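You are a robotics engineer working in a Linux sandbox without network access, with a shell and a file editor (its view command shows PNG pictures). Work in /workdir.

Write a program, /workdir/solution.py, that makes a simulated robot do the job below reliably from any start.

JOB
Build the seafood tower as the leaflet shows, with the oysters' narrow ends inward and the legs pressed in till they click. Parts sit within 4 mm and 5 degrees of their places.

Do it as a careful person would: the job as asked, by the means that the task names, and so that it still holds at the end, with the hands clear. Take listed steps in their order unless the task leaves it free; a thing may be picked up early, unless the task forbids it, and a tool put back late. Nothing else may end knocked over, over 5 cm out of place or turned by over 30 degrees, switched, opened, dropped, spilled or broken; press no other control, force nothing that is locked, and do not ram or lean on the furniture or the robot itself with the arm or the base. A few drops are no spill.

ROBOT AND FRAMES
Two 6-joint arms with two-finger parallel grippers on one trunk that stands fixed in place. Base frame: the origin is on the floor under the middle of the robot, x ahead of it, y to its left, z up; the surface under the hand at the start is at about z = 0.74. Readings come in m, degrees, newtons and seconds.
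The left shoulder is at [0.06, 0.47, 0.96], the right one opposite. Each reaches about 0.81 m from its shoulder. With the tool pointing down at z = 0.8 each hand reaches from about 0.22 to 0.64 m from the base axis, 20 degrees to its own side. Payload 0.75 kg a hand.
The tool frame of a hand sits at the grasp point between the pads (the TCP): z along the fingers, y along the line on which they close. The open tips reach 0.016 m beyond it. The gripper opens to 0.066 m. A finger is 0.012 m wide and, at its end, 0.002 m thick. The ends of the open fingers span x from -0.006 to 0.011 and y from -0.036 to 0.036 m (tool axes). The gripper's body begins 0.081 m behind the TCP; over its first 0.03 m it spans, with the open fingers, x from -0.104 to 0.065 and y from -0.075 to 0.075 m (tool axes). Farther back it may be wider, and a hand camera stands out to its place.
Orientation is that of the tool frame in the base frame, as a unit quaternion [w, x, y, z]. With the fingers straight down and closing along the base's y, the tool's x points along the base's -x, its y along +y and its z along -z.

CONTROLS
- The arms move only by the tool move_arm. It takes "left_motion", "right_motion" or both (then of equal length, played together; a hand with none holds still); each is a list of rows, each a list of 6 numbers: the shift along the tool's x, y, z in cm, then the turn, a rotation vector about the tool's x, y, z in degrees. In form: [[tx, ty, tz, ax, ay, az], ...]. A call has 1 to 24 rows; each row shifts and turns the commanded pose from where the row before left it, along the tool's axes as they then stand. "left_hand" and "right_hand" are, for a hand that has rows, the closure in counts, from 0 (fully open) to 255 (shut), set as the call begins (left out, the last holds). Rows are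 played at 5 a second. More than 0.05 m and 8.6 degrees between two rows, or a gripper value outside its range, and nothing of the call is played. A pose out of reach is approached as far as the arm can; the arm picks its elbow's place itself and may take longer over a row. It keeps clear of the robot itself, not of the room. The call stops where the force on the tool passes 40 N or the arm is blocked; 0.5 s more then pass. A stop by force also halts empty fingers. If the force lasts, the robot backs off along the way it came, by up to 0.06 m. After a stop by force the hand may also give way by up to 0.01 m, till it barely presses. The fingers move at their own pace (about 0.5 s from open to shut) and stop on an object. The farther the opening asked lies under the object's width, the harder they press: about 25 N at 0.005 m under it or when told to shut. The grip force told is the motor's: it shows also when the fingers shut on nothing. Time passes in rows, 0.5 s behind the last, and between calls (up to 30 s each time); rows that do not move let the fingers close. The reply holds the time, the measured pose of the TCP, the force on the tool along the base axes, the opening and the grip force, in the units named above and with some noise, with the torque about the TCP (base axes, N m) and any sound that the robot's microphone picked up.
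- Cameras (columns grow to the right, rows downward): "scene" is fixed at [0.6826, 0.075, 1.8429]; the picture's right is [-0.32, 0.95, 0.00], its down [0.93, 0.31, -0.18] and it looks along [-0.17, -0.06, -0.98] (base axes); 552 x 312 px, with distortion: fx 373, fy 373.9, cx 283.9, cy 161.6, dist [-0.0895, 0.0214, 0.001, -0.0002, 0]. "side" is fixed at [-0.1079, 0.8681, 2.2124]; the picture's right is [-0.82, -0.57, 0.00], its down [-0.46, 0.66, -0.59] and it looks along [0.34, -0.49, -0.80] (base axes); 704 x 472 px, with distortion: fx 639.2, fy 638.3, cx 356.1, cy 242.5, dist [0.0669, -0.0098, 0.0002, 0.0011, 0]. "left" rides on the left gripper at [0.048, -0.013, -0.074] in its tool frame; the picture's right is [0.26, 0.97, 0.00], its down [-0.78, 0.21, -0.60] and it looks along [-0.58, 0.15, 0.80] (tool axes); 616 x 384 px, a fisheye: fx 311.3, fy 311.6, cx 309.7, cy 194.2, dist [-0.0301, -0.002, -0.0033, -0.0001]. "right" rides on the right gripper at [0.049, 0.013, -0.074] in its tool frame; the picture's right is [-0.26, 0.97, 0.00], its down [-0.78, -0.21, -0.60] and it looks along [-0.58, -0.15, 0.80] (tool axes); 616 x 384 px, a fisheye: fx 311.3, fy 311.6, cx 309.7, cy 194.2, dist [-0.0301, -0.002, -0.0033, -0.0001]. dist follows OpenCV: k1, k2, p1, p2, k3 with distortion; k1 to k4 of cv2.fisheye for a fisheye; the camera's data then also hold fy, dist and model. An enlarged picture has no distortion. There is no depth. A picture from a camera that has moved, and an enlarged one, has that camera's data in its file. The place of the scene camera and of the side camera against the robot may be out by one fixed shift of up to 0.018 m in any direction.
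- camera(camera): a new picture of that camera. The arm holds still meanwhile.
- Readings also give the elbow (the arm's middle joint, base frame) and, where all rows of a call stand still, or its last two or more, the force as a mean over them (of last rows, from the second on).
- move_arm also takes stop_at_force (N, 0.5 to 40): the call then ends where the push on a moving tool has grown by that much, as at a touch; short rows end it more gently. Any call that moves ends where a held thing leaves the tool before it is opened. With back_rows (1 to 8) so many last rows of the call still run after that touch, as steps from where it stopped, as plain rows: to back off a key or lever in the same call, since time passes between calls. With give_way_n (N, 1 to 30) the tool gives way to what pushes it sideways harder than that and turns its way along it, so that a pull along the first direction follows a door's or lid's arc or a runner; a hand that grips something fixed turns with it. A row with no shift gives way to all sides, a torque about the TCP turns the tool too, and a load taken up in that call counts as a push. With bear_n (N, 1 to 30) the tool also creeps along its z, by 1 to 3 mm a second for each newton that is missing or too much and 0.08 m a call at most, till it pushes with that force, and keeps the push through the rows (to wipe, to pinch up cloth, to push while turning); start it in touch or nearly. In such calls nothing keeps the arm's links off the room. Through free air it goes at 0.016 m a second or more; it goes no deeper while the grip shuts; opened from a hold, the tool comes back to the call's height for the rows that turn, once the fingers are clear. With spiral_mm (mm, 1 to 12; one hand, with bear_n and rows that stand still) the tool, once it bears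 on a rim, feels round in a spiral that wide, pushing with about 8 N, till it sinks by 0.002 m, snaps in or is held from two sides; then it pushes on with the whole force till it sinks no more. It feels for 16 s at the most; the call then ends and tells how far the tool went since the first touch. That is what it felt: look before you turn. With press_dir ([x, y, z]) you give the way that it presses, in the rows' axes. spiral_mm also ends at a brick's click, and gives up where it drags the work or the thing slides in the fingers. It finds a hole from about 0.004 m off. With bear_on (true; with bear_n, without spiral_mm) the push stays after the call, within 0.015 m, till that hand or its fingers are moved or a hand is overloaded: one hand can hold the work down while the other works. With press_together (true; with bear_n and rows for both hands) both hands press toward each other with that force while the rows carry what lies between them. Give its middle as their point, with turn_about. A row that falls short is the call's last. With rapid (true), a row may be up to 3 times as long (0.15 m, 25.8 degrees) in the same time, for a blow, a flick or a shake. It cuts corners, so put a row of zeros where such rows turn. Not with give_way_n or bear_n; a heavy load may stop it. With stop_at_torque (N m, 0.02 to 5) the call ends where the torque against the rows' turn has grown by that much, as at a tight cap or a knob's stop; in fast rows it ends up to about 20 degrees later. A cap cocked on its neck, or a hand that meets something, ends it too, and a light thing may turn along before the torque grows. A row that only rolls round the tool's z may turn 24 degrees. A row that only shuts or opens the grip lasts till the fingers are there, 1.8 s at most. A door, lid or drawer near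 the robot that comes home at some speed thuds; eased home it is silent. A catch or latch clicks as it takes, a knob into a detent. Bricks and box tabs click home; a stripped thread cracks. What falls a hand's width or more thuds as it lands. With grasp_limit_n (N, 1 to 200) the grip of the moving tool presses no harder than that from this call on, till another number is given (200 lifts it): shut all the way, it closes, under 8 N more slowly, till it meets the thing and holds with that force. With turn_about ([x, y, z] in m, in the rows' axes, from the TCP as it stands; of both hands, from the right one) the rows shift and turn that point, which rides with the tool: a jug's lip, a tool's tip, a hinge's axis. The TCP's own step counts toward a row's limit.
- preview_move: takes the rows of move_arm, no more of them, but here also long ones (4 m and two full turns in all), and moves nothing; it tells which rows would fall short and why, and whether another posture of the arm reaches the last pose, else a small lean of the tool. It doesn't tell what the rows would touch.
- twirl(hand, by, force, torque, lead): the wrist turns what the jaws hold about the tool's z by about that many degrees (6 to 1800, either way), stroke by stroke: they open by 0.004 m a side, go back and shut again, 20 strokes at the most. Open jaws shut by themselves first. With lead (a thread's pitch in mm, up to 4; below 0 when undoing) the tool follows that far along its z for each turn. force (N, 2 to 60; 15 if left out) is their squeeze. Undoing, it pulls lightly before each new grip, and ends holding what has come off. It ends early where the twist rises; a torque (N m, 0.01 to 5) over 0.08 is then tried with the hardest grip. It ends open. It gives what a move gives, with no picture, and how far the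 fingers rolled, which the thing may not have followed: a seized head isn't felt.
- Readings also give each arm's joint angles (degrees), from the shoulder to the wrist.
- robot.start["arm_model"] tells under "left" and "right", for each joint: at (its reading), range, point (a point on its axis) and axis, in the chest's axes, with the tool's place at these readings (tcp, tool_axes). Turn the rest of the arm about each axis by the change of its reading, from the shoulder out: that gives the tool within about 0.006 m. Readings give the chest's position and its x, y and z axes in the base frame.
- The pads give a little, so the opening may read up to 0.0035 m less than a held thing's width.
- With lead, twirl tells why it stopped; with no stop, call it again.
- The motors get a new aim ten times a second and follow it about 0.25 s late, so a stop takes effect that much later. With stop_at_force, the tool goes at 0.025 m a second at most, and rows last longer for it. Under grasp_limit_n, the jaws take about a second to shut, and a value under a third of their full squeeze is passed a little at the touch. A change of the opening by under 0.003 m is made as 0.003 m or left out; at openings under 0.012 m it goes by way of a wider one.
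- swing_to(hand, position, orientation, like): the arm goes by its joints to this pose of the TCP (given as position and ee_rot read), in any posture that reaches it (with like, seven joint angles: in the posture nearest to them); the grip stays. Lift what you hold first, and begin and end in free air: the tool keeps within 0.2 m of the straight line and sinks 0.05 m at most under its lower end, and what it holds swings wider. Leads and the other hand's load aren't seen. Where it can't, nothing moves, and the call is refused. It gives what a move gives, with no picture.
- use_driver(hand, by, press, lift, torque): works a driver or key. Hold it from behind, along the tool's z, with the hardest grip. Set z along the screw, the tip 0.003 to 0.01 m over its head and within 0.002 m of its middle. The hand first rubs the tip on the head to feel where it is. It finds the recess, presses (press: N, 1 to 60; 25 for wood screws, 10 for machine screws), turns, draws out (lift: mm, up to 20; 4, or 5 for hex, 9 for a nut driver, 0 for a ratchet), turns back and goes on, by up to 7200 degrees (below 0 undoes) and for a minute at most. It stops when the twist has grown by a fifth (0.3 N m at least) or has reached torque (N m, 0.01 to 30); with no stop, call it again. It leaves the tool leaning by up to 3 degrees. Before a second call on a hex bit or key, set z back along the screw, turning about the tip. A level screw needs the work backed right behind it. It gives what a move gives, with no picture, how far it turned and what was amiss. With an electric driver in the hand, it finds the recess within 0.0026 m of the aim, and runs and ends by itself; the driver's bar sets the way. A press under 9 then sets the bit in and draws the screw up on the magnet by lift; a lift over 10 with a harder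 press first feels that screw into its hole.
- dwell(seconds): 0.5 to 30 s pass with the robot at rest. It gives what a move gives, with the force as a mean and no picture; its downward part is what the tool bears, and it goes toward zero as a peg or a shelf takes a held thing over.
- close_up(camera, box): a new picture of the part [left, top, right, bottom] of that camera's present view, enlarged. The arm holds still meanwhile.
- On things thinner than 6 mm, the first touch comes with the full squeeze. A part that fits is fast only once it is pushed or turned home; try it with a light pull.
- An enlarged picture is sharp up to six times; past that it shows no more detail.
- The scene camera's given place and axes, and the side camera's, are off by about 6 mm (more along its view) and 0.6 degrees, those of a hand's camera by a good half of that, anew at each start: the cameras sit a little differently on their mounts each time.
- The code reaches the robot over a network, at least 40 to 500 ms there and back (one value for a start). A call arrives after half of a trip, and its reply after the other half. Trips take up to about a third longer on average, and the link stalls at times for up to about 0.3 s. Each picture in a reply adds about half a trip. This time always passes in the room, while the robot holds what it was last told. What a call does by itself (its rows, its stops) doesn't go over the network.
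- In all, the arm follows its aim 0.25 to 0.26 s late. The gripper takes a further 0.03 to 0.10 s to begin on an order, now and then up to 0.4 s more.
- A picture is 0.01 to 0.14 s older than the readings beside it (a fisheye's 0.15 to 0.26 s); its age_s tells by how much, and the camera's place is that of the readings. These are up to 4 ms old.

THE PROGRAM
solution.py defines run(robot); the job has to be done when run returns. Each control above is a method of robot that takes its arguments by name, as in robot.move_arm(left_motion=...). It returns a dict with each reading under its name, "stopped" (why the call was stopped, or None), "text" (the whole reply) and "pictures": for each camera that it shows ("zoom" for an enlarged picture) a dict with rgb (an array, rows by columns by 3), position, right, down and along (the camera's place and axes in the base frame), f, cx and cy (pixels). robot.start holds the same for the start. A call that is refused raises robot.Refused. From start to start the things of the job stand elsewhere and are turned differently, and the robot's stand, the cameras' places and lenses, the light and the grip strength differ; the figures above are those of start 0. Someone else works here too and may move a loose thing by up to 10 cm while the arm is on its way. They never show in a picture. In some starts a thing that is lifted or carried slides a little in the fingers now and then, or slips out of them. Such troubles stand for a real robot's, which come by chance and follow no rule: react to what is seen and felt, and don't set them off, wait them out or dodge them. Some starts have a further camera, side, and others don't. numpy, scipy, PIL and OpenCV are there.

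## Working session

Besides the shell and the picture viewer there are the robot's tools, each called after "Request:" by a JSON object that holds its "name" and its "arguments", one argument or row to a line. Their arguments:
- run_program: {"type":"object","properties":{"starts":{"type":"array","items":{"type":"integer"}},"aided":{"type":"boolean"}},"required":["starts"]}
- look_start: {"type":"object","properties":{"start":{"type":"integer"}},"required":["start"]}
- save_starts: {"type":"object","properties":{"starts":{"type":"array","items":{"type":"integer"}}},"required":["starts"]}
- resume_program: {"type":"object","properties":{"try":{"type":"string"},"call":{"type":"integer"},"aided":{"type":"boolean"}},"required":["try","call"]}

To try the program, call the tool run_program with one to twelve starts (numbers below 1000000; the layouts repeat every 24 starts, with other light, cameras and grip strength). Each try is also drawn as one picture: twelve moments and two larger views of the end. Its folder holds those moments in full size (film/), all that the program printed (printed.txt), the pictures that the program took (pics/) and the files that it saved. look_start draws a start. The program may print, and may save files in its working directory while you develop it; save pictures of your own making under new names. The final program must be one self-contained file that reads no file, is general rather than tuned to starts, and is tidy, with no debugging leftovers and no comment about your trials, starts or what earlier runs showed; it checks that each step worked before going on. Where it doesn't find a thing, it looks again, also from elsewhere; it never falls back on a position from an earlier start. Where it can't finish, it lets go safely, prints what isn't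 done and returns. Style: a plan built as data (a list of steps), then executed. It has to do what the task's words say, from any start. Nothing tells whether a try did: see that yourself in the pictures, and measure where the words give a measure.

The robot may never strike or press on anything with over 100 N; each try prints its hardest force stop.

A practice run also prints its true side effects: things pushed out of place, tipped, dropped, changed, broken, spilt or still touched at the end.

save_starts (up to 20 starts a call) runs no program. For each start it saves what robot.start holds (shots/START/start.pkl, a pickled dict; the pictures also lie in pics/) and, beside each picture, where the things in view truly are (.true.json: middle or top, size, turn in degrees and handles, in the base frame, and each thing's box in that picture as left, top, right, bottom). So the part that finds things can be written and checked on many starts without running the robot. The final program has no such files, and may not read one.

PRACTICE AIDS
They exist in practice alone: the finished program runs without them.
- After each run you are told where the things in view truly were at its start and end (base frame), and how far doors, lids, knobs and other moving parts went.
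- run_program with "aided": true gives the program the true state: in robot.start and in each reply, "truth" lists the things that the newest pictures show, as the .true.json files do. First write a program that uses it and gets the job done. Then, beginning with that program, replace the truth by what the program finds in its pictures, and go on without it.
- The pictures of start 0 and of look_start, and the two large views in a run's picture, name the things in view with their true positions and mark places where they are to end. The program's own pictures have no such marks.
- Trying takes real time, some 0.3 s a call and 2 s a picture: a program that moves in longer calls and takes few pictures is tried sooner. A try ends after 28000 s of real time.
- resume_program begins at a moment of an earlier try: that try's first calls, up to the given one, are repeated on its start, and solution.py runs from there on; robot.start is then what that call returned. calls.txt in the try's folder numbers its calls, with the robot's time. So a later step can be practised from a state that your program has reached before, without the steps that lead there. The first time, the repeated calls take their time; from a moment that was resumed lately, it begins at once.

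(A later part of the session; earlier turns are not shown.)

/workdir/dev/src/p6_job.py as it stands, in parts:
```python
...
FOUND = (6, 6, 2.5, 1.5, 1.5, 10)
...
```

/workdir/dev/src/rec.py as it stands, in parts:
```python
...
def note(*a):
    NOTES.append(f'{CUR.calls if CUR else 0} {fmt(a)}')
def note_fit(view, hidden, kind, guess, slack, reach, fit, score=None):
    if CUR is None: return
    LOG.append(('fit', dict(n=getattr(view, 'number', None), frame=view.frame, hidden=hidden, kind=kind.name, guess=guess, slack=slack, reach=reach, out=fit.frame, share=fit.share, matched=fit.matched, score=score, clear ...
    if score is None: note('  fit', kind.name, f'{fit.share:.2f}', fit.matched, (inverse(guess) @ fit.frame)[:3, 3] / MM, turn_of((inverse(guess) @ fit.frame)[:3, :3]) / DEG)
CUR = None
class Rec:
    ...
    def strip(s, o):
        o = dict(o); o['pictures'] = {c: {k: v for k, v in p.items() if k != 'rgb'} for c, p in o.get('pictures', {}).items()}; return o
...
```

Request:
{"name": "run_program", "arguments": {
  "starts": [9,0],
  "aided": true
}}

```text
start 9: the program ran to its end; ended at 832 s after 539 calls; force stops 0; side effects: none; picture: runs/012_start9/film.png
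truly, at the start (base frame, m): large ice platter middle [0.398, -0.05, 0.76], turned -90.0 degrees; oyster middle [0.276, 0.323, 0.755], turned 17.0 degrees; oyster middle [0.293, 0.242, 0.755], turned 5.0 degrees; oyster middle [0.311, 0.16, 0.755], turned 15.0 degrees; oyster middle [0.366, 0.342, 0.755], turned 8.0 degrees; oyster middle [0.383, 0.261, 0.755], turned 20.0 degrees; oyster middle [0.401, 0.18, 0.755], turned 9.0 degrees; lemon half middle [0.295, -0.274, 0.755], turned -94.0 degrees; lemon half middle [0.291, -0.34, 0.755], turned -94.0 degrees; lemon half middle [0.287, -0.405, 0.755], turned -94.0 degrees; sauce pot middle [0.282, -0.471, 0.761], turned -94.0 degrees; small ice dish middle [0.46, -0.353, 0.777], turned -94.0 degrees; prawn middle [0.443, 0.361, 0.753], turned 18.0 degrees; mussel middle [0.509, 0.372, 0.753], turned 6.0 degrees; prawn middle [0.461, 0.279, 0.753], turned 7.0 degrees; mussel middle [0.614, 0.318, 0.749], turned -23.0 degrees
truly, at the end (base frame, m): large ice platter middle [0.397, -0.049, 0.76], turned -90.0 degrees; oyster middle [0.399, 0.047, 0.771], turned 90.0 degrees; oyster middle [0.478, -0.001, 0.771], turned 29.0 degrees; oyster middle [0.478, -0.096, 0.771], turned -30.0 degrees; oyster middle [0.316, -0.002, 0.771], turned 149.0 degrees; oyster middle [0.317, -0.098, 0.771], turned -151.0 degrees; oyster middle [0.398, -0.143, 0.771], turned -91.0 degrees; lemon half middle [0.454, 0.049, 0.772], turned 12.0 degrees; lemon half middle [0.451, -0.148, 0.772], turned -123.0 degrees; lemon half middle [0.286, -0.048, 0.771], turned 161.0 degrees; sauce pot middle [0.399, -0.051, 0.777], turned -94.0 degrees; small ice dish middle [0.46, -0.353, 0.777], turned -94.0 degrees; prawn middle [0.443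, 0.361, 0.753], turned 18.0 degrees; mussel middle [0.509, 0.372, 0.754], turned 6.0 degrees; prawn middle [0.461, 0.279, 0.753], turned 7.0 degrees; mussel middle [0.614, 0.318, 0.749], turned -23.0 degrees
oyster: the fingers missed the oyster
oyster: the oyster was not where it had been

start 0: the program ran to its end; ended at 731 s after 422 calls; force stops 0; side effects: none; picture: runs/012_start0/film.png
truly, at the start (base frame, m): large ice platter middle [0.528, -0.055, 0.76], turned -93.0 degrees; oyster middle [0.367, 0.366, 0.755], turned 63.0 degrees; oyster middle [0.376, 0.269, 0.755], turned -8.0 degrees; oyster middle [0.374, 0.186, 0.755], turned 2.0 degrees; oyster middle [0.47, 0.349, 0.755], turned -5.0 degrees; oyster middle [0.468, 0.266, 0.755], turned 7.0 degrees; oyster middle [0.466, 0.183, 0.755], turned -4.0 degrees; lemon half middle [0.4, -0.275, 0.755], turned -97.0 degrees; lemon half middle [0.392, -0.341, 0.755], turned -97.0 degrees; lemon half middle [0.384, -0.406, 0.755], turned -97.0 degrees; sauce pot middle [0.376, -0.472, 0.761], turned -97.0 degrees; small ice dish middle [0.56, -0.364, 0.777], turned -97.0 degrees; prawn middle [0.549, 0.35, 0.752], turned 5.0 degrees; mussel middle [0.616, 0.281, 0.753], turned -128.0 degrees; prawn middle [0.548, 0.266, 0.752], turned -6.0 degrees; mussel middle [0.745, 0.262, 0.749], turned -114.0 degrees
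truly, at the end (base frame, m): large ice platter middle [0.528, -0.055, 0.76], turned -93.0 degrees; oyster middle [0.451, -0.004, 0.771], turned 148.0 degrees; oyster middle [0.445, -0.098, 0.771], turned -154.0 degrees; oyster middle [0.523, -0.15, 0.771], turned -93.0 degrees; oyster middle [0.532, 0.042, 0.771], turned 87.0 degrees; oyster middle [0.612, -0.014, 0.771], turned 26.0 degrees; oyster middle [0.608, -0.108, 0.771], turned -33.0 degrees; lemon half middle [0.578, -0.156, 0.772], turned -70.0 degrees; lemon half middle [0.417, -0.051, 0.771], turned 110.0 degrees; lemon half middle [0.384, -0.406, 0.755], turned -97.0 degrees; sauce pot middle [0.529, -0.056, 0.777], turned -130.0 degrees; small ice dish middle [0.56, -0.364, 0.777], turned -97.0 degrees; prawn middle [0.549, 0.35, 0.752], turned 5.0 degrees; mussel middle [0.616, 0.281, 0.753], turned -128.0 degrees; prawn middle [0.548, 0.266, 0.752], turned -6.0 degrees; mussel middle [0.745, 0.262, 0.749], turned -114.0 degrees
oyster: the oyster was not where it had been
oyster: the fingers did not get round the oyster
lemon half: the left arm stopped: it would meet the robot's body
lemon half: the left arm stopped: it would meet the robot's body
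lemon half: the left arm stopped: it would meet the robot's body
lemon half: the left arm stopped: it would meet the robot's body
lemon half: the left arm stopped: it would meet the robot's body
lemon half: the left arm stopped: it would meet the robot's body
lemon half: the left arm stopped: it would meet the robot's body
lemon half: the left arm stopped: it would meet the robot's body
lemon half: the left arm stopped: it would meet the robot's body
```

```bash
cd /workdir; grep -vE "calibration|thing" runs/012_start9/notes.txt | cut -c1-150 | head -230
```

```text
3   fit platter 0.86 278 [-7.47 -0.07 -6.56] [-2.77 -0.04  4.69]
5   fit platter 0.88 285 [-1.11 -4.02 -1.07] [-0.43 -0.86  0.08]
7   fit platter 0.87 288 [0.39 0.43 0.12] [ 0.06  0.45 -0.04]
9   fit platter 0.96 289 [ 1.02  0.05 -0.82] [0.9  0.4  0.04]
11   fit platter 0.95 294 [0.48 0.44 0.28] [-0.21 -0.07  0.03]
11 fingers right [-2.11  2.02  2.06] 0.89
14   fit platter 0.97 302 [-15.95 -15.24   3.54] [-2.29 -1.36 -4.52]
16   fit platter 0.93 279 [ 7.37 -2.19  1.41] [ 0.31 -0.58  0.15]
18   fit platter 0.91 285 [-0.62 -1.16 -0.15] [-0.58  0.36 -0.01]
20   fit platter 0.97 320 [-2.04  2.28 -0.62] [-0.    0.74  0.01]
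22   fit platter 0.94 301 [-2.18 -1.05  0.3 ] [-0.31  0.11  0.02]
22 fingers left [ 0.91 -2.74  3.04] 0.95
24   fit leg 0.21 12 [ 0.29  0.05 -0.01] [0.03 0.01 0.  ]
24   fit leg 0.09 5 [-0.72  0.18 -0.12] [ 0.03 -0.12  0.  ]
24   fit leg 0.07 4 [0.03 0.29 0.  ] [ 0.03 -0.02 -0.  ]
24   fit leg 0.04 2 [ 0.44  0.62 -0.  ] [-0.07  0.06 -0.  ]
24   fit sauce pot 0.29 13 [-0.43  0.18 -0.14] [0.07 0.14 0.  ]
24   fit sauce pot 0.21 9 [-0.57 -0.3  -0.03] [ 0.05 -0.05 -0.  ]
24   fit sauce pot 0.24 11 [-0.36 -1.08 -0.02] [ 0.04 -0.08  0.  ]
24   fit sauce pot 0.19 8 [-0.08  0.1  -0.04] [-0.06  0.01 -0.  ]
24   fit sauce pot 0.21 9 [-0.16  0.53 -0.17] [-0.02  0.03 -0.  ]
24   fit sauce pot 0.21 6 [-0.27  0.04 -0.03] [-0.    0.02 -0.  ]
24   fit sauce pot 0.14 6 [0.33 0.3  0.02] [-0.01  0.04  0.  ]
24   fit sauce pot 0.11 5 [ 0.28  0.03 -0.1 ] [-0.07  0.12 -0.  ]
24   fit sauce pot 0.16 7 [-0.11  0.11  0.  ] [-0.01  0.03 -0.  ]
24   fit oyster 0.91 87 [ 0.02 -0.01  0.53] [-0.1  -0.14  0.01]
24   fit oyster 0.88 84 [ 0.   -0.01  0.15] [-0.03 -0.02 -0.01]
24   fit oyster 0.86 83 [-0.   -0.01  0.1 ] [ 0.09 -0.04 -0.01]
24   fit oyster 0.85 75 [0.   0.01 0.47] [-0.26 -0.08  0.09]
24   fit oyster 0.79 57 [-0.01  0.    0.1 ] [ 0.02 -0.03  0.03]
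24   fit oyster 0.88 42 [ 0.   -0.07  0.16] [-0.19 -0.09  0.52]
24   fit oyster 0.21 10 [-0.33  0.3  -0.03] [ 0.   -0.01 -0.58]
24   fit oyster 0.14 9 [ 0.88  0.55 -0.05] [-0.02 -0.01 -1.15]
24   fit oyster 0.07 4 [-1.71  2.33 -0.04] [-0.05 -0.04  1.03]
24   fit oyster 0.12 8 [0.94 0.35 0.03] [0.02 0.03 1.94]
24   fit lemon half 0.50 17 [-0.01  0.06  0.15] [-0.02 -0.02  0.  ]
24   fit lemon half 0.34 11 [ 0.37 -0.19  0.02] [ 0.01  0.01 -0.  ]
24   fit lemon half 0.32 11 [ 0.32 -0.1   0.07] [-0.02 -0.06  0.  ]
24   fit lemon half 0.23 7 [ 0.94 -0.14  0.13] [0.03 0.05 0.  ]
24   fit lemon half 0.29 9 [0.15 0.42 0.01] [-0.02 -0.02 -0.  ]
24   fit prawn 0.85 41 [ 0.12 -0.04  0.42] [-0.02  0.01 -1.24]
24   fit prawn 0.79 38 [-0.09  0.03  0.4 ] [ 0.   -0.06  0.29]
24   fit prawn 0.29 14 [ 0.62 -0.42 -0.1 ] [-0.   -0.02  1.37]
24   fit prawn 0.29 14 [ 0.73 -0.1   0.06] [0.01 0.06 1.33]
24   fit prawn 0.29 12 [-0.38  0.27 -0.02] [-0.03 -0.03 -0.82]
24   fit prawn 0.00 0 [0. 0. 0.] [0. 0. 0.]
24   fit prawn 0.00 0 [0. 0. 0.] [0. 0. 0.]
24   fit mussel 1.00 44 [-0.12  0.05  0.68] [-0.31 -0.41 -0.28]
24   fit mussel 0.51 20 [-0.07  0.04 -0.01] [-0.03 -0.   -0.64]
24   fit mussel 0.35 12 [-1.19  0.31  0.15] [-0.01  0.03 -0.52]
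24   fit mussel 0.00 0 [0. 0. 0.] [0. 0. 0.]
24 survey left -0.06 0.32 ['small dish', 'leg', 'sauce pot', 'oyster', 'lemon half', 'prawn', 'mussel']
26   fit leg 0.21 12 [ 0.25 -0.3   0.09] [ 0.04  0.05 -0.  ]
26   fit leg 0.22 13 [-0.56  0.25 -0.07] [-0.27  0.12  0.  ]
26   fit leg 0.22 13 [-1.2  -0.02 -0.04] [ 0.01 -0.15  0.  ]
26   fit leg 0.18 10 [-0.05  0.45 -0.07] [-0.13  0.04  0.  ]
26   fit leg 0.15 6 [-0.46 -0.47 -0.07] [-0.    0.18  0.  ]
26   fit leg 0.15 8 [ 0.51  0.04 -0.01] [-0.03  0.01  0.  ]
26   fit leg 0.15 8 [-0.79 -0.28 -0.06] [ 0.02 -0.14  0.  ]
26   fit leg 0.11 6 [-0.19 -0.53 -0.03] [ 0.07 -0.04 -0.  ]
26   fit leg 0.10 6 [-0.12  0.26 -0.05] [-0.04  0.   -0.  ]
26   fit leg 0.09 5 [-0.47 -0.4  -0.06] [ 0.03 -0.09  0.  ]
26   fit leg 0.06 3 [-0.32 -0.25 -0.02] [ 0.04  0.03 -0.  ]
26   fit leg 0.00 0 [0. 0. 0.] [0. 0. 0.]
26   fit leg 0.00 0 [0. 0. 0.] [0. 0. 0.]
26   fit leg 0.00 0 [0. 0. 0.] [0. 0. 0.]
26   fit sauce pot 0.21 6 [-0.19 -0.29  0.03] [-0.03 -0.01  0.  ]
26   fit sauce pot 0.15 6 [ 0.23 -0.16 -0.23] [-0.17 -0.03 -0.  ]
26   fit sauce pot 0.16 6 [-0.17 -0.39 -0.06] [ 0.01 -0.04 -0.  ]
26   fit sauce pot 0.18 7 [-0.05 -0.04 -0.01] [-0.01 -0.02 -0.  ]
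26   fit sauce pot 0.10 4 [ 0.02 -0.38  0.02] [ 0.04  0.01 -0.  ]
26   fit sauce pot 0.15 4 [-0.29 -0.39 -0.05] [ 0.02  0.01 -0.  ]
26   fit sauce pot 0.10 4 [-0.23  0.23 -0.06] [ 0.02 -0.02  0.  ]
26   fit sauce pot 0.00 0 [0. 0. 0.] [0. 0. 0.]
26   fit sauce pot 0.00 0 [0. 0. 0.] [0. 0. 0.]
26   fit oyster 0.84 79 [ 0.01 -0.    0.47] [-0.19  0.01  0.06]
26   fit oyster 0.87 75 [-0.    0.    0.23] [ 0.02 -0.01  0.04]
26   fit oyster 0.92 36 [-0.05 -0.09 -0.07] [ 0.03 -0.07  0.82]
26   fit oyster 0.27 18 [ 0.63  0.27 -0.06] [-0.09  0.18 -0.31]
26   fit oyster 0.19 13 [-0.05 -0.04  0.08] [-0.01  0.02  0.33]
26   fit oyster 0.27 18 [ 0.01 -0.53  0.23] [ 0.02 -0.12 -1.4 ]
26   fit oyster 0.23 17 [-0.3  -0.03  0.09] [ 0.01  0.03 -0.4 ]
26   fit oyster 0.25 17 [0.5  0.17 0.22] [ 0.02  0.03 -0.6 ]
26   fit oyster 0.16 13 [-1.18  0.78 -0.18] [0.03 0.   2.71]
26   fit oyster 0.16 13 [-0.17 -0.   -0.05] [-0.04 -0.03 -0.13]
26   fit lemon half 0.91 10 [-0.01  0.    0.02] [-0.02  0.03 -0.  ]
26   fit lemon half 0.34 12 [-0.25 -0.13  0.02] [-0.03 -0.07  0.  ]
26   fit lemon half 0.26 11 [ 0.06 -0.05  0.09] [-0.03 -0.01 -0.  ]
26   fit lemon half 0.34 10 [ 1.34 -1.61  0.24] [ 0.07  0.01 -0.  ]
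26   fit lemon half 0.29 9 [-0.5  -0.28 -0.  ] [-0.   -0.04 -0.  ]
26   fit lemon half 0.17 5 [ 1.57 -0.83  0.32] [ 0.06  0.01 -0.  ]
26   fit lemon half 0.05 1 [-0.    0.03  0.  ] [-0. -0.  0.]
26   fit lemon half 0.00 0 [0. 0. 0.] [0. 0. 0.]
26   fit lemon half 0.00 0 [0. 0. 0.] [0. 0. 0.]
26   fit prawn 0.96 46 [ 0.05 -0.01  0.38] [-0.01 -0.01 -0.44]
26   fit prawn 0.92 44 [-0.02  0.01  0.54] [0.  0.  0.1]
26   fit prawn 0.81 39 [ 0.19 -0.23  0.34] [-0.    0.03 -1.97]
26   fit prawn 0.42 19 [-0.78  0.12 -0.01] [ 0.03 -0.03  4.44]
26   fit prawn 0.35 17 [-0.13 -0.03  0.11] [ 0.   -0.03  0.08]
26   fit prawn 0.34 15 [ 0.05 -0.11  0.08] [0.01 0.02 0.64]
26   fit prawn 0.29 14 [0.16 0.04 0.08] [ 0.02  0.02 -1.38]
26   fit mussel 1.00 48 [-0.01 -0.01  0.75] [ 0.32 -0.23  0.02]
26   fit mussel 1.00 48 [-0.   -0.    0.84] [-0.14 -0.21  0.03]
26   fit mussel 1.00 43 [0.05 0.   0.91] [ 0.37 -0.18  0.1 ]
26   fit mussel 0.65 22 [-0.15  0.01  0.09] [-0.01  0.07 -0.5 ]
26   fit mussel 0.53 21 [0.11 0.45 0.04] [-0.03 -0.02  1.03]
26   fit mussel 0.46 19 [ 0.25 -0.09  0.05] [-0.02  0.03 -0.05]
26   fit mussel 0.39 14 [0.06 0.1  0.01] [-0.01 -0.02 -0.79]
26   fit mussel 0.28 12 [ 0.15 -0.55 -0.01] [ 0.03  0.01 -2.65]
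26   fit mussel 0.00 0 [0. 0. 0.] [0. 0. 0.]
26 survey left 0.10 0.32 ['small dish', 'leg', 'sauce pot', 'oyster', 'lemon half']
29   fit small dish 0.90 217 [-0.01 -0.    3.52] [-0.09 -0.19  0.  ]
29   fit leg 0.88 37 [ 0.11 -0.25 -0.36] [ 0.12 -0.24 -0.  ]
29   fit leg 0.78 35 [ 0.12 -0.19  0.09] [ 0.07 -0.11  0.  ]
29   fit leg 0.00 0 [0. 0. 0.] [0. 0. 0.]
29   fit leg 0.00 0 [0. 0. 0.] [0. 0. 0.]
29   fit leg 0.29 2 [-1.    1.74  0.02] [-0.24 -0.14  0.  ]
29   fit leg 0.50 5 [-0.39  0.27  0.  ] [-0.04 -0.05 -0.  ]
29   fit leg 0.00 0 [0. 0. 0.] [0. 0. 0.]
29   fit leg 0.00 0 [0. 0. 0.] [0. 0. 0.]
29   fit leg 0.11 1 [-0.46 -0.    0.01] [ 0.   -0.06  0.  ]
29   fit leg 0.03 1 [ 0.14 -0.19 -0.  ] [ 0.02  0.02 -0.  ]
29   fit leg 0.00 0 [0. 0. 0.] [0. 0. 0.]
29   fit leg 0.00 0 [0. 0. 0.] [0. 0. 0.]
29   fit sauce pot 1.00 42 [ 0.03  0.11 -0.51] [ 0.55 -0.11 -0.  ]
29   fit oyster 0.20 17 [-0.13 -0.39 -0.02] [ 0.01 -0.03  0.21]
29   fit oyster 0.19 15 [ 0.62 -0.25  0.1 ] [-0.03 -0.08 -2.1 ]
29   fit lemon half 0.86 30 [ 0.   -0.01  1.03] [ 0.38  0.19 -0.  ]
29   fit lemon half 0.73 35 [-0.03  0.03  2.12] [-0.28  0.16  0.  ]
29   fit lemon half 0.62 30 [-0.04 -0.17  1.85] [0.02 0.06 0.  ]
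29   fit lemon half 0.00 0 [0. 0. 0.] [0. 0. 0.]
29   fit lemon half 0.00 0 [0. 0. 0.] [0. 0. 0.]
29   fit lemon half 0.00 0 [0. 0. 0.] [0. 0. 0.]
29   fit lemon half 0.00 0 [0. 0. 0.] [0. 0. 0.]
29 survey right -0.06 0.32 ['leg', 'oyster', 'lemon half']
31   fit leg 0.89 51 [ 0.19 -1.18 -1.2 ] [-0.32  0.09 -0.  ]
31   fit leg 0.84 49 [-0.14 -0.59 -0.42] [-0.18  0.18 -0.  ]
31   fit leg 0.00 0 [0. 0. 0.] [0. 0. 0.]
31   fit leg 0.00 0 [0. 0. 0.] [0. 0. 0.]
31   fit leg 0.00 0 [0. 0. 0.] [0. 0. 0.]
31   fit leg 0.11 4 [ 0.56  1.07 -0.13] [-0.16  0.06  0.  ]
31   fit leg 0.00 0 [0. 0. 0.] [0. 0. 0.]
31   fit oyster 0.19 16 [ 0.78 -0.47 -0.  ] [-0.02  0.02 -2.62]
31   fit lemon half 0.00 0 [0. 0. 0.] [0. 0. 0.]
31   fit lemon half 0.00 0 [0. 0. 0.] [0. 0. 0.]
31   fit lemon half 0.00 0 [0. 0. 0.] [0. 0. 0.]
31 survey right 0.10 0.32 ['oyster', 'lemon half']
34   fit oyster 0.90 86 [0.   0.   0.49] [-0.13 -0.01  0.01]
34   fit oyster 0.85 73 [ 0.01 -0.01  0.22] [-0.3  -0.02  0.07]
34   fit oyster 0.80 59 [ 0.02 -0.08  0.02] [-0.22  0.02  0.15]
34   fit oyster 0.81 58 [-0.03 -0.05  0.02] [-0.23 -0.04 -0.06]
34   fit oyster 0.75 51 [0.03 0.04 0.18] [-0.21  0.08  0.21]
34   fit oyster 0.94 31 [ 0.02 -0.49  0.07] [-0.08 -0.03  3.1 ]
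34   fit oyster 0.08 4 [ 0.09 -0.06 -0.01] [0.01 0.01 0.57]
34   fit oyster 0.07 3 [-1.35 -0.44  0.01] [-0.   -0.01 -0.21]
34   fit lemon half 0.08 2 [-0.31  0.61  0.03] [-0.02 -0.    0.  ]
34 survey left 0 0.42 ['lemon half']
36 survey left 0.20 0.30 ['lemon half']
39   fit lemon half 0.50 1 [-0.11  0.09 -0.  ] [-0. -0. -0.]
39   fit lemon half 0.10 4 [-0.02 -0.08 -0.  ] [ 0. -0.  0.]
39   fit lemon half 0.06 3 [ 0.76 -1.03 -0.02] [ 0.02  0.02 -0.  ]
39   fit lemon half 0.00 0 [0. 0. 0.] [0. 0. 0.]
39   fit lemon half 0.00 0 [0. 0. 0.] [0. 0. 0.]
39 survey right 0 0.42 ['lemon half']
41   fit lemon half 0.31 9 [0.39 0.54 0.2 ] [-0.03 -0.    0.  ]
41   fit lemon half 0.00 0 [0. 0. 0.] [0. 0. 0.]
41   fit lemon half 0.00 0 [0. 0. 0.] [0. 0. 0.]
41 survey right 0.20 0.30 ['lemon half']
44 survey left -0.10 0.24 ['lemon half']
46   fit lemon half 0.30 9 [ 0.24 -0.2   0.02] [ 0.06  0.02 -0.  ]
46   fit lemon half 0.32 6 [ 0.43 -0.21  0.06] [0.   0.03 0.  ]
46   fit lemon half 0.00 0 [0. 0. 0.] [0. 0. 0.]
46 survey left 0.10 0.24 ['lemon half']
49   fit lemon half 0.67 32 [-0.08  0.06  1.78] [-0.33  0.   -0.  ]
49   fit lemon half 0.60 29 [-0.02  0.04  1.85] [-0.15  0.01  0.  ]
49   fit lemon half 1.00 5 [ 0.38 -1.62  0.14] [ 0.05 -0.01  0.  ]
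49   fit lemon half 0.29 4 [ 0.18 -0.58  0.11] [ 0.01 -0.01  0.  ]
49   fit lemon half 0.44 4 [ 0.28 -1.06  0.2 ] [ 0.03 -0.02  0.  ]
49 survey right -0.10 0.24 ['lemon half']
51   fit lemon half 0.97 29 [-0.34 -0.01  0.67] [ 0.04 -0.03  0.  ]
51   fit lemon half 0.90 27 [-0.18 -0.11  0.59] [-0.08 -0.06 -0.  ]
51   fit lemon half 1.00 12 [-0.25 -0.31  0.07] [-0.01  0.01  0.  ]
51   fit lemon half 0.32 10 [ 0.54  0.31 -0.34] [-0.01  0.13 -0.  ]
51 survey right 0.10 0.24 ['lemon half']
54   fit lemon half 1.00 13 [-0.52 -0.41  0.16] [-0.01  0.12  0.  ]
54   fit lemon half 0.79 11 [-0.51 -0.47  0.11] [-0.02  0.05  0.  ]
54   fit lemon half 0.80 8 [-0.52 -0.22  0.06] [-0. -0.  0.]
54   fit lemon half 0.00 0 [0. 0. 0.] [0. 0. 0.]
54 survey left 0.18 0.42 ['lemon half']
56   fit lemon half 0.00 0 [0. 0. 0.] [0. 0. 0.]
56 survey left -0.10 0.42 ['lemon half']
59   fit lemon half 0.00 0 [0. 0. 0.] [0. 0. 0.]
59 survey right 0.18 0.42 ['lemon half']
61   fit lemon half 0.98 47 [-0.04 -0.03  2.72] [ 0.34 -0.2   0.  ]
61   fit lemon half 0.00 0 [0. 0. 0.] [0. 0. 0.]
61 survey right -0.10 0.42 []
61 STATE ready
61 plan sauce pot right 0.00 6.67 0.00
64   fit sauce pot 0.93 39 [ 0.22 -0.32  1.73] [ 0.11 -0.02  0.  ]
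66 pick sauce pot 1.16
67 gap 46.40
69   fit sauce pot 0.87 27 [-1.69 -0.62  0.85] [-0.08 -0.23 -0.  ]
69 held [-1.69 -0.62  0.85] [-0.08 -0.23 -0.  ]
69 hop right True 0.00 [ 0.4  -0.06  0.76]
71   fit sauce pot 0.84 26 [-0.18 -0.12  0.02] [-0.24  0.41  0.  ]
71 held [-0.18 -0.12  0.02] [-0.24  0.41  0.  ]
71   fit platter 0.86 140 [-0.51 -1.03  0.16] [ 0.3  -0.26  0.03]
78 place 0.99 [ 0.53 -1.23  1.8 ]
81   fit platter 0.94 173 [-0.19 -0.61  0.06] [ 0.34 -0.25  0.03]
81   fit sauce pot 0.95 41 [ 0.75  0.51 -2.24] [ 0.15  0.   -0.  ]
81 result [ 1.03 -1.09 -0.35] [-0.2   0.25  0.09]
81 STATE 0
81 plan oyster left 39.38 19.69 36.08
85   fit oyster 0.78 53 [-0.54  0.19  0.52] [-0.01 -0.2  -0.24]
89 pick oyster 0.54
90 gap 43.70
92   fit oyster 0.71 37 [ 0.75 -0.41  0.2 ] [ 0.09 -0.28 -0.15]
92 held [ 0.75 -0.41  0.2 ] [ 0.09 -0.28 -0.15]
92 hop left False 700.00 [0.32 0.15 0.74]
94   fit oyster 0.72 38 [ 0.16  0.04 -0.15] [ 0.04  0.01 -0.04]
94 held [ 0.16  0.04 -0.15] [ 0.04  0.01 -0.04]
96 place 0.76 [ 0.2  -0.05  0.32]
98 plan oyster left 39.38 19.69 36.08
101   fit oyster 0.73 48 [-0.39  0.15  0.21] [ 0.02 -0.24  0.72]
103 pick oyster 1.15
104 gap 43.70
106   fit oyster 0.68 36 [ 0.93 -1.    0.38] [ 0.23 -0.47 -1.04]
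106 held [ 0.93 -1.    0.38] [ 0.23 -0.47 -1.04]
106 hop left False 700.00 [0.32 0.15 0.74]
108   fit oyster 0.62 33 [ 0.22  0.23 -0.4 ] [ 0.45  0.36 -0.2 ]
```

View /workdir/runs/012_start9/film.png

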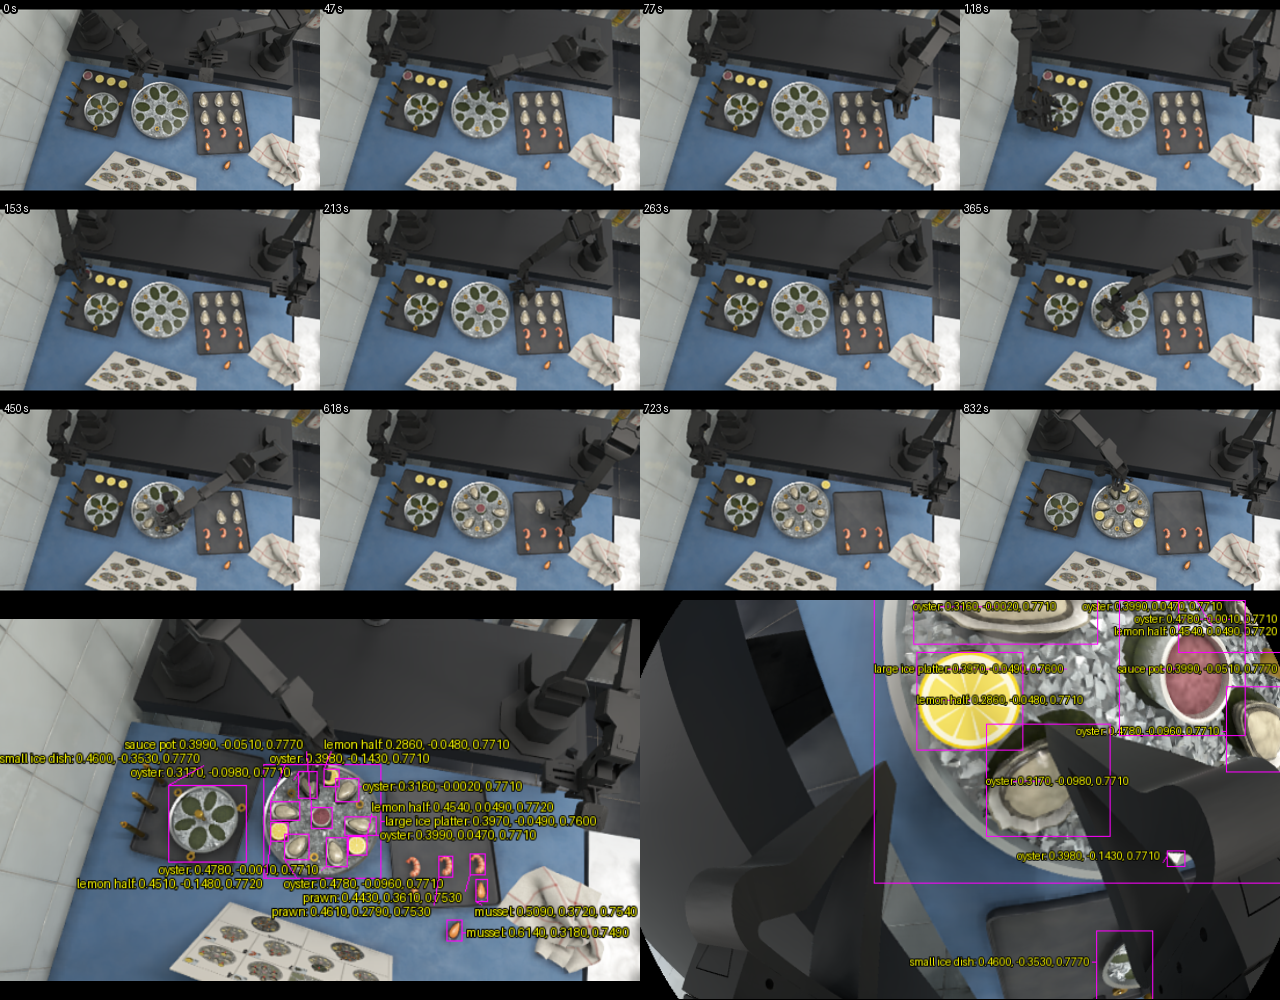

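```bash
cd /workdir/dev; python - <<'E'
s=open('src/rec.py').read()
s=s.replace("if score is None: note(","if slack is not FOUND: note(")
open('src/rec.py','w').write(s)
E
cat > nv.py <<'E'
import sys,re
# compact notes: one line per hop
f=f'/workdir/runs/{sys.argv[1]}/notes.txt'; lo=int(sys.argv[2]) if len(sys.argv)>2 else 0; hi=int(sys.argv[3]) if len(sys.argv)>3 else 1e9
r1=lambda s:re.sub(r'\s+',' ',re.sub(r'-?\d+\.\d*',lambda m:f'{float(m.group()):.1f}'.replace('-0.0','0').replace('.0',''),s)).replace('[ ','[').replace(' ]',']')
out=''
for l in open(f):
    m=re.match(r'(\d+) +(\S+) ?(.*)',l.strip())
    if not m: continue
    c,k,rest=int(m.group(1)),m.group(2),m.group(3)
    if c<lo or c>hi or k in('calibration','thing','fingers','survey','STATE'): continue
    if k=='fit':
        q=re.match(r'(\D+) (\d\.\d+) (\d+)',rest)
        if out and (int(q.group(3))>0): out+=f' {q.group(1)[:2]}{float(q.group(2))*100:.0f}' if len(out)<330 else ''
    elif k=='plan': print(out) if out else 0; out=f'{c} '+r1(rest).replace('left','L').replace('right','R')
    elif k=='hop': out+=' >'+('goal' if 'True' in rest else 'REST')+r1(rest.split()[2])
    else: out+=f' {k[0].upper() if k in ("pick","gap","held") else k}'+r1(rest)
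print(out)
E
python nv.py 012_start9 81; echo; python nv.py 012_start0 55 | cut -c1-420
```

```text
 result[1 -1.1 -0.3] [-0.2 0.2 0.1]
81 oyster L 39.4 19.7 36.1 oy78 Poyster 0.5 G43.7 oy71 H[0.8 -0.4 0.2] [0.1 -0.3 -0.1] >REST700 oy72 H[0.2 0 -0.1] [0 0 0] place0.8 [0.2 -0.1 0.3]
98 oyster L 39.4 19.7 36.1 oy73 Poyster 1.1 G43.7 oy68 H[0.9 -1 0.4] [0.2 -0.5 -1] >REST700 oy62 H[0.2 0.2 -0.4] [0.5 0.4 -0.2] place0.7 [-0.5 0.7 -0.2]
115 oyster L 39.4 19.7 36.1 oy76 Poyster 1 G43.7 oy70 H[1.2 0.7 0] [0.1 -0.4 0.3] >REST700 oy68 H[0 0.3 -0.2] [0.6 0.3 0.1] place0.6 [0.2 0.4 0]
135 oyster L 39.4 19.7 36.1 oy79 Poyster 1.1 G43.7 oy70 H[0.1 -0.6 -0.3] [0 -0.2 -0.9] >REST700 oy64 H[0.1 0 -0.1] [0 -0.1 0] place0.4 [0 -0.3 0.1]
154 oyster L 39.4 19.7 36.1 oy81 Poyster 1.2 G43.3 oy65 H[1.4 -0.6 0] [0.6 -0.4 -0.2] >REST700 oy69 H[0.1 0.3 -0.5] [0.6 0.7 0] place0.8 [0.1 -0.2 -0.3]
174 oyster L 39.4 19.7 36.1 oy75 Poyster 1.1 G43.7 oy72 H[0.3 0.3 0] [0.4 -0.1 -0.2] >REST700 oy62 H[0.1 0.1 0.1] [0.4 -0.1 -0.3] place0.7 [0 -1.2 0.7]
194 oyster L 39.4 19.7 36.1 oy79 Poyster 0.5 G43.7 oy63 H[0.5 1.3 -0.1] [-0.3 -0.2 0.4] >REST700 oy73 H[0.1 -0.1 -0.2] [-0.2 0.2 -0.1] place0.5 [1 1 -0.1]
215 oyster L 39.4 19.7 36.1 oy79 Poyster 0.8 G43.7 oy62 H[1.3 -0.6 -0.3] [0.5 -0.3 -0.2] >goal16.1 oy60 H[0 -0.1 -0.2] [-0.3 0 0] pl85 place4.8 [0 0.8 -0.9] pl90 oy72 result[-1 0.6 -1.7] [-0.2 -0.2 1.1]
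237 oyster L 39.4 19.7 35.2 oy91 Poyster 1.2 G43.7 oy90 H[0.7 -0.8 0.3] [0.4 0.5 0.2] >goal16 oy78 H[-0.2 0 -0.6] [0.3 0.1 0.7] pl53 place4.6 [1.5 -0.2 2] pl74 oy88 result[-1.4 1.7 -0.8] [0.2 -0.2 -0.2]
261 oyster L 40 21.1 33.2 oy91 Poyster 0.4 G43.3 oy74 H[0.5 -1 -0.1] [-0.5 -0.2 0.1] >goal13.6 oy64 H[-0.2 -0.2 0] [-0.4 0.6 0.1] pl66 place2.8 [-0.8 1.2 1] pl84 oy79 result[-0.5 2.1 -0.9] [0.1 -0.2 -0.3]
283 oyster L 18.8 9.4 25.7 oy93 Poyster 1.6 G43.3 oy87 H[-0.9 0 -0.9] [-0.3 0.5 -0.2] >REST700 oy86 H[-0.1 -0.1 -0.1] [-0.2 0.2 0] place0.7 [-0.7 0.4 -0.3]
304 oyster L 18.8 9.4 25.7 oy90 Poyster 1.1 G42.9 oy83 H[0.3 -1.7 0] [0.5 0.5 0.5] >REST700 oy87 H[0.1 0 -0.4] [-0.2 -0.3 -0.7] place0.8 [0.3 0.6 -0.3]
320 oyster L 18.8 9.4 25.7 oy92 Poyster 0.8 G43.3 oy85 H[0.6 -0.6 -0.2] [0.5 0.9 0.5] >REST700 oy87 H[0.1 -0.1 0.3] [-0.2 -0.4 0.2] place0.6 [-0.2 0.6 -0.3]
341 oyster L 18.8 9.4 25.7 oy92 Poyster 1.1 G42.9 oy81 H[0.5 -1.4 -0.2] [1.1 0.9 -0.5] >REST700 oy82 H[0.1 0 0.1] [0.1 -0.1 0] place0.5 [-0.6 0.8 -0.5]
363 oyster L 18.8 9.4 25.7 oy90 Poyster 0.8 G42.9 oy87 H[0.4 0.9 0.5] [-1.1 -0.9 1.2] >goal14.2 oy77 H[-0.5 -0.6 0.2] [-1.1 1.2 1.1] pl87 place0.6 [1 -0.9 0.4] pl91 oy80 result[-0.8 1.9 -0.7] [0 -0.1 -0.4]
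382 oyster L 0 0.8 6 oy83 Poyster 1.2 G42.1 oy84 H[0.2 -0.3 -0.8] [1.1 -0.6 -0.4] >goal6 oy73 H[0.8 0.1 -0.6] [0.3 -1.5 0] pl90 place3.4 [0.7 1.1 -0.2] pl89 oy82 result[1.9 -1 -0.6] [0.1 -0.2 0.1]
404 oyster L 0 0 6 oy82 Poyster 1 G0
413 oyster L 0 0 6 oy3 oy46 oy38 oy14 oy8 oy91 oy12 oy87 oy21
420 oyster L 0 0 6 oy82 Poyster 0.6 G41.3 oy76 H[-0.3 1.7 -0.9] [-1 0.4 1.3] >goal6 oy83 H[0 -0.1 -0.1] [-0.3 0.1 0.3] pl68 place0.9 [0.9 -0.8 2.7] pl75 oy88 result[-0.4 0 -0.7] [-0.1 0.2 -0.8]
441 lemon half R 0 0 70 le100 Plemon half 1 G43.3 le98 H[-0.3 -0.1 -1.9] [0.2 -0.2 0] >REST70 le94 H[-0.1 0.3 -0.1] [0.4 0.3 0] place1.1 [0.3 -1.4 2.9]
465 lemon half L 0 0 0 le100 Plemon half 1 G43.3 le100 H[1.5 -0.9 -1.7] [0.9 -0.7 0] >goal6 le98 H[0.1 0 -0.1] [-0.2 0 0] pl72 place0.6 [0.1 0.5 -0.9] pl77 le100 result[1.6 0.7 0.4] [0.2 -0.1 45.1]
489 lemon half R 2 1 1 le100 Plemon half 0.8 G43.7 le100 H[0.8 -0.5 -1.4] [0.7 -0.7 0] >goal0 le93 H[-0.2 0 -0.1] [0.1 0.3 0] pl81 place1.6 [-2.2 -1.8 1] pl85 le100 result[-0.1 -2 1.2] [-0.1 0 30.3]
515 lemon half R 2 1 1 le100 Plemon half 0.6 G44.1 le100 H[1.6 -1.3 -2.5] [1 -1.4 0] >goal0 le98 H[0.3 0.1 -0.1] [0.3 -0.4 0] pl81 place1.6 [0.1 -0.1 -0.5] pl85 le100 result[0.1 -0.6 1.3] [0.1 -0.3 75.4] ENDreal 710.9 cpu 24.4

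 place3 [0.1 0.1 -0.9] pl86 sa76 result[0.6 -1 -1] [0.1 -0.2 -30.3]
58 oyster L 0 0 145.9 oy84 Poyster 2 G42.7 oy86 H[0.1 -0.5 -0.3] [0.1 0.9 0.3] >REST145.9 oy75 H[0.2 0.1 -0.2] [0 -0.6 -0.1] place0.9 [1.9 -1.2 4.8]
82 oyster R 67 33.5 42.4 oy76 Poyster 0.3 G43.3 oy70 H[0.4 0.4 -0.6] [-0.4 0 -1.1] >goal7.6 oy67 H[-0.3 0.1 -0.3] [0.2 1.3 0.3] pl62 place0.9 [-0.2 -0.7 -1.4] pl69 oy74 result[0.2 -1.5 -0.5] [0.1 0 0.5]
107 oyster L 0 0 76 oy6 oy76 oy77 oy59 oy38 oy15 oy18 oy16 oy13 oy32 oy14 oy12 oy16 oy10
112 oyster L 0 6 76 oy81 Poyster 0.9 G41.8 oy88 H[-0.3 0 -0.4] [0.1 0.6 0.1] >REST76 oy84 H[0 -0.1 -0.1] [-0.4 0.1 0.1] place3 [0.4 -0.3 0.4]
135 oyster R 0 0 6 oy86 Poyster 5.4
145 oyster R 0 0 6 oy82 Poyster 0.6 G42 oy75 H[-2.3 -1.7 -0.4] [1.3 1.2 0] >goal6 oy72 H[-0.4 -0.1 -0.4] [-0.1 0.7 0.1] pl79 place2 [0.5 0.3 1.1] pl87 oy75 result[0.2 -0.5 -0.8] [-0.2 0.1 0]
170 oyster L 0 0 129.7 oy83 Poyster 0.6 G41.5 oy82 H[-0.3 0.7 -0.7] [0 0.3 0.9] >REST129.7 oy84 H[-0.1 0.1 0] [0.2 0.3 0.1] place0.3 [-0.3 2.6 -0.7]
188 oyster R 44 22 37.7 oy78 Poyster 1.1 G43.5 oy53 H[-0.4 1 -0.2] [-0.7 0.2 0.1] >goal15.7 oy59 H[0.1 0.5 0] [0.8 -0.4 0.7] pl81 place4.1 [-0.2 -1.7 -1] pl78 oy73 result[-1.4 -1.3 -1.3] [0.2 0 -0.1]
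209 oyster L 0 0 76 oy84 Poyster 0.9 G41.8 oy83 H[-0.1 0.3 -0.4] [0 0.5 0.4] >REST76 oy80 H[0 -0.1 0] [-0.3 0.1 0.1] place0.5 [1.6 -1.4 1.7]
225 oyster R 0 6 6 oy78 Poyster 4.9 G41 oy74 H[-1.4 -0.5 -0.5] [0.8 0.7 -0.7] >goal6 oy67 H[0 -0.2 -0.2] [-0.2 -0.1 0.3] pl80 place0.7 [0.6 0.4 2.6] pl78 oy73 result[-0.3 -0.3 -0.2] [-0.2 -0.3 -0.5]
248 oyster L 14 7 20.9 oy86 Poyster 2.8 G42.2 oy83 H[0.7 -0.2 0] [0.1 0.2 0.4] >goal15.2 oy76 H[0.8 -0.1 -0.1] [-0.4 -2.1 0.1] pl79 place3 [0 0.9 0.2] pl96 oy82 result[2.3 1.1 -0.4] [0 -0.2 0.4]
273 oyster L 5 2.5 9.1 oy93 Poyster 1.2 G41.5 oy66 H[0.5 0.2 0.1] [-1.2 -0.3 -1] >goal0.3 oy73 H[1 -0.1 0.5] [-0.3 -0.9 0.2] pl83 place1.2 [1.2 1.4 1.9] pl84 oy82 result[-1.6 -1.1 -0.6] [-0.1 -0.1 1.2]
296 lemon half R 0 0 101.7 le100 Plemon half 0.6 G43.7 le102 H[0.6 1.1 -1.8] [0.6 -0.2 0] >REST101.7 le100 H[0.2 0.1 -0.3] [0.2 -0.3 0] place0.6 [-0.2 -0.3 0.8]
316 lemon half L 27 13.5 18.2 le100 >>left hand out of reach, approached as far as the arm can: row 2 (row 2: the arm would meet the robot's body; short by 0 m and 0 degrees)
322 lemon half L 27 13.5 18.2 le98 >>left hand out of reach, approached as far as the arm can: row 2 (row 2: the arm would meet the robot's body; short by 0 m and 0 degrees)
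326 lemon half L 27 13.5 18.2 le96 >>left hand out of reach, approached as far as the arm can: row 3 (row 3: the arm would meet the robot's body; short by 0 m and 0 degrees)
330 lemon half L 27 13.5 18.2 le99 >>left hand out of reach, approached as far as the arm can: row 3 (row 3: the arm would meet the robot's body; short by 0 m and 0 degrees)
334 lemon half L 27 13.5 18.2 le96 >>left hand out of reach, approached as far as the arm can: row 2 (row 2: the arm would meet the robot's body; short by 0 m and 0 degrees)
338 lemon half L 27 13.5 18.2 le98 >>left hand out of reach, approached as far as the arm can: row 3 (row 3: the arm would meet the robot's body; short by 0 m and 0 degrees)
342 lemon half L 27 13.5 18.2 le97 >>left hand out of reach, approached as far as the arm can: row 3 (row 3: the arm would meet the robot's body; short by 0 m and 0 degrees)
346 lemon half L 27 13.5 18.2 le95 >>left hand out of reach, approached as far as the arm can: row 2 (row 2: the arm would meet the robot's body; short by 0 m and 0 degrees)
350 lemon half L 27 13.5 18.2 le96 >>left hand out of reach, approached as far as the arm can: row 2 (row 2: the arm would meet the robot's body; short by 0 m and 0 degrees)
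354 lemon half R 5 2.5 2.5 le100 Plemon half 0.3 G44.4 le102 H[1.5 0.1 -1.8] [0.3 -0.6 0] >goal0 le100 H[0.2 0 -0.3] [0.1 -0.2 0] pl87 place3.6 [-0.5 0.4 0.1] pl82 le100 result[-0.6 -2.6 1.7] [0.2 0 90.1]
377 lemon half R 5 2.5 2.5 le100 Plemon half 0.6 G44.2 le100 H[3.2 -0.7 -1.9] [-0.1 -5.7 0] >goal6.6 le100 H[0.4 0 -0.4] [0.1 -0.6 0] pl79 place4 [-1.1 -0.6 -0.5] pl92 le100 result[-0.1 -2.5 1.5] [0 -0.3 90]
399 lemon half R 0 0 0 le100 Plemon half 0.8 G44.7 le100 H[1.2 0.3 -1.7] [0.2 0.2 0] >goal0 le100 H[0.2 0.2 -0.2] [0.3 -0.3 0] pl71 place1 [0.1 -1.4 0.9] pl82 le100 result[-0.7 1.2 1.8] [0.1 -0.1 29.8] ENDreal 579.2 cpu 18.2
```

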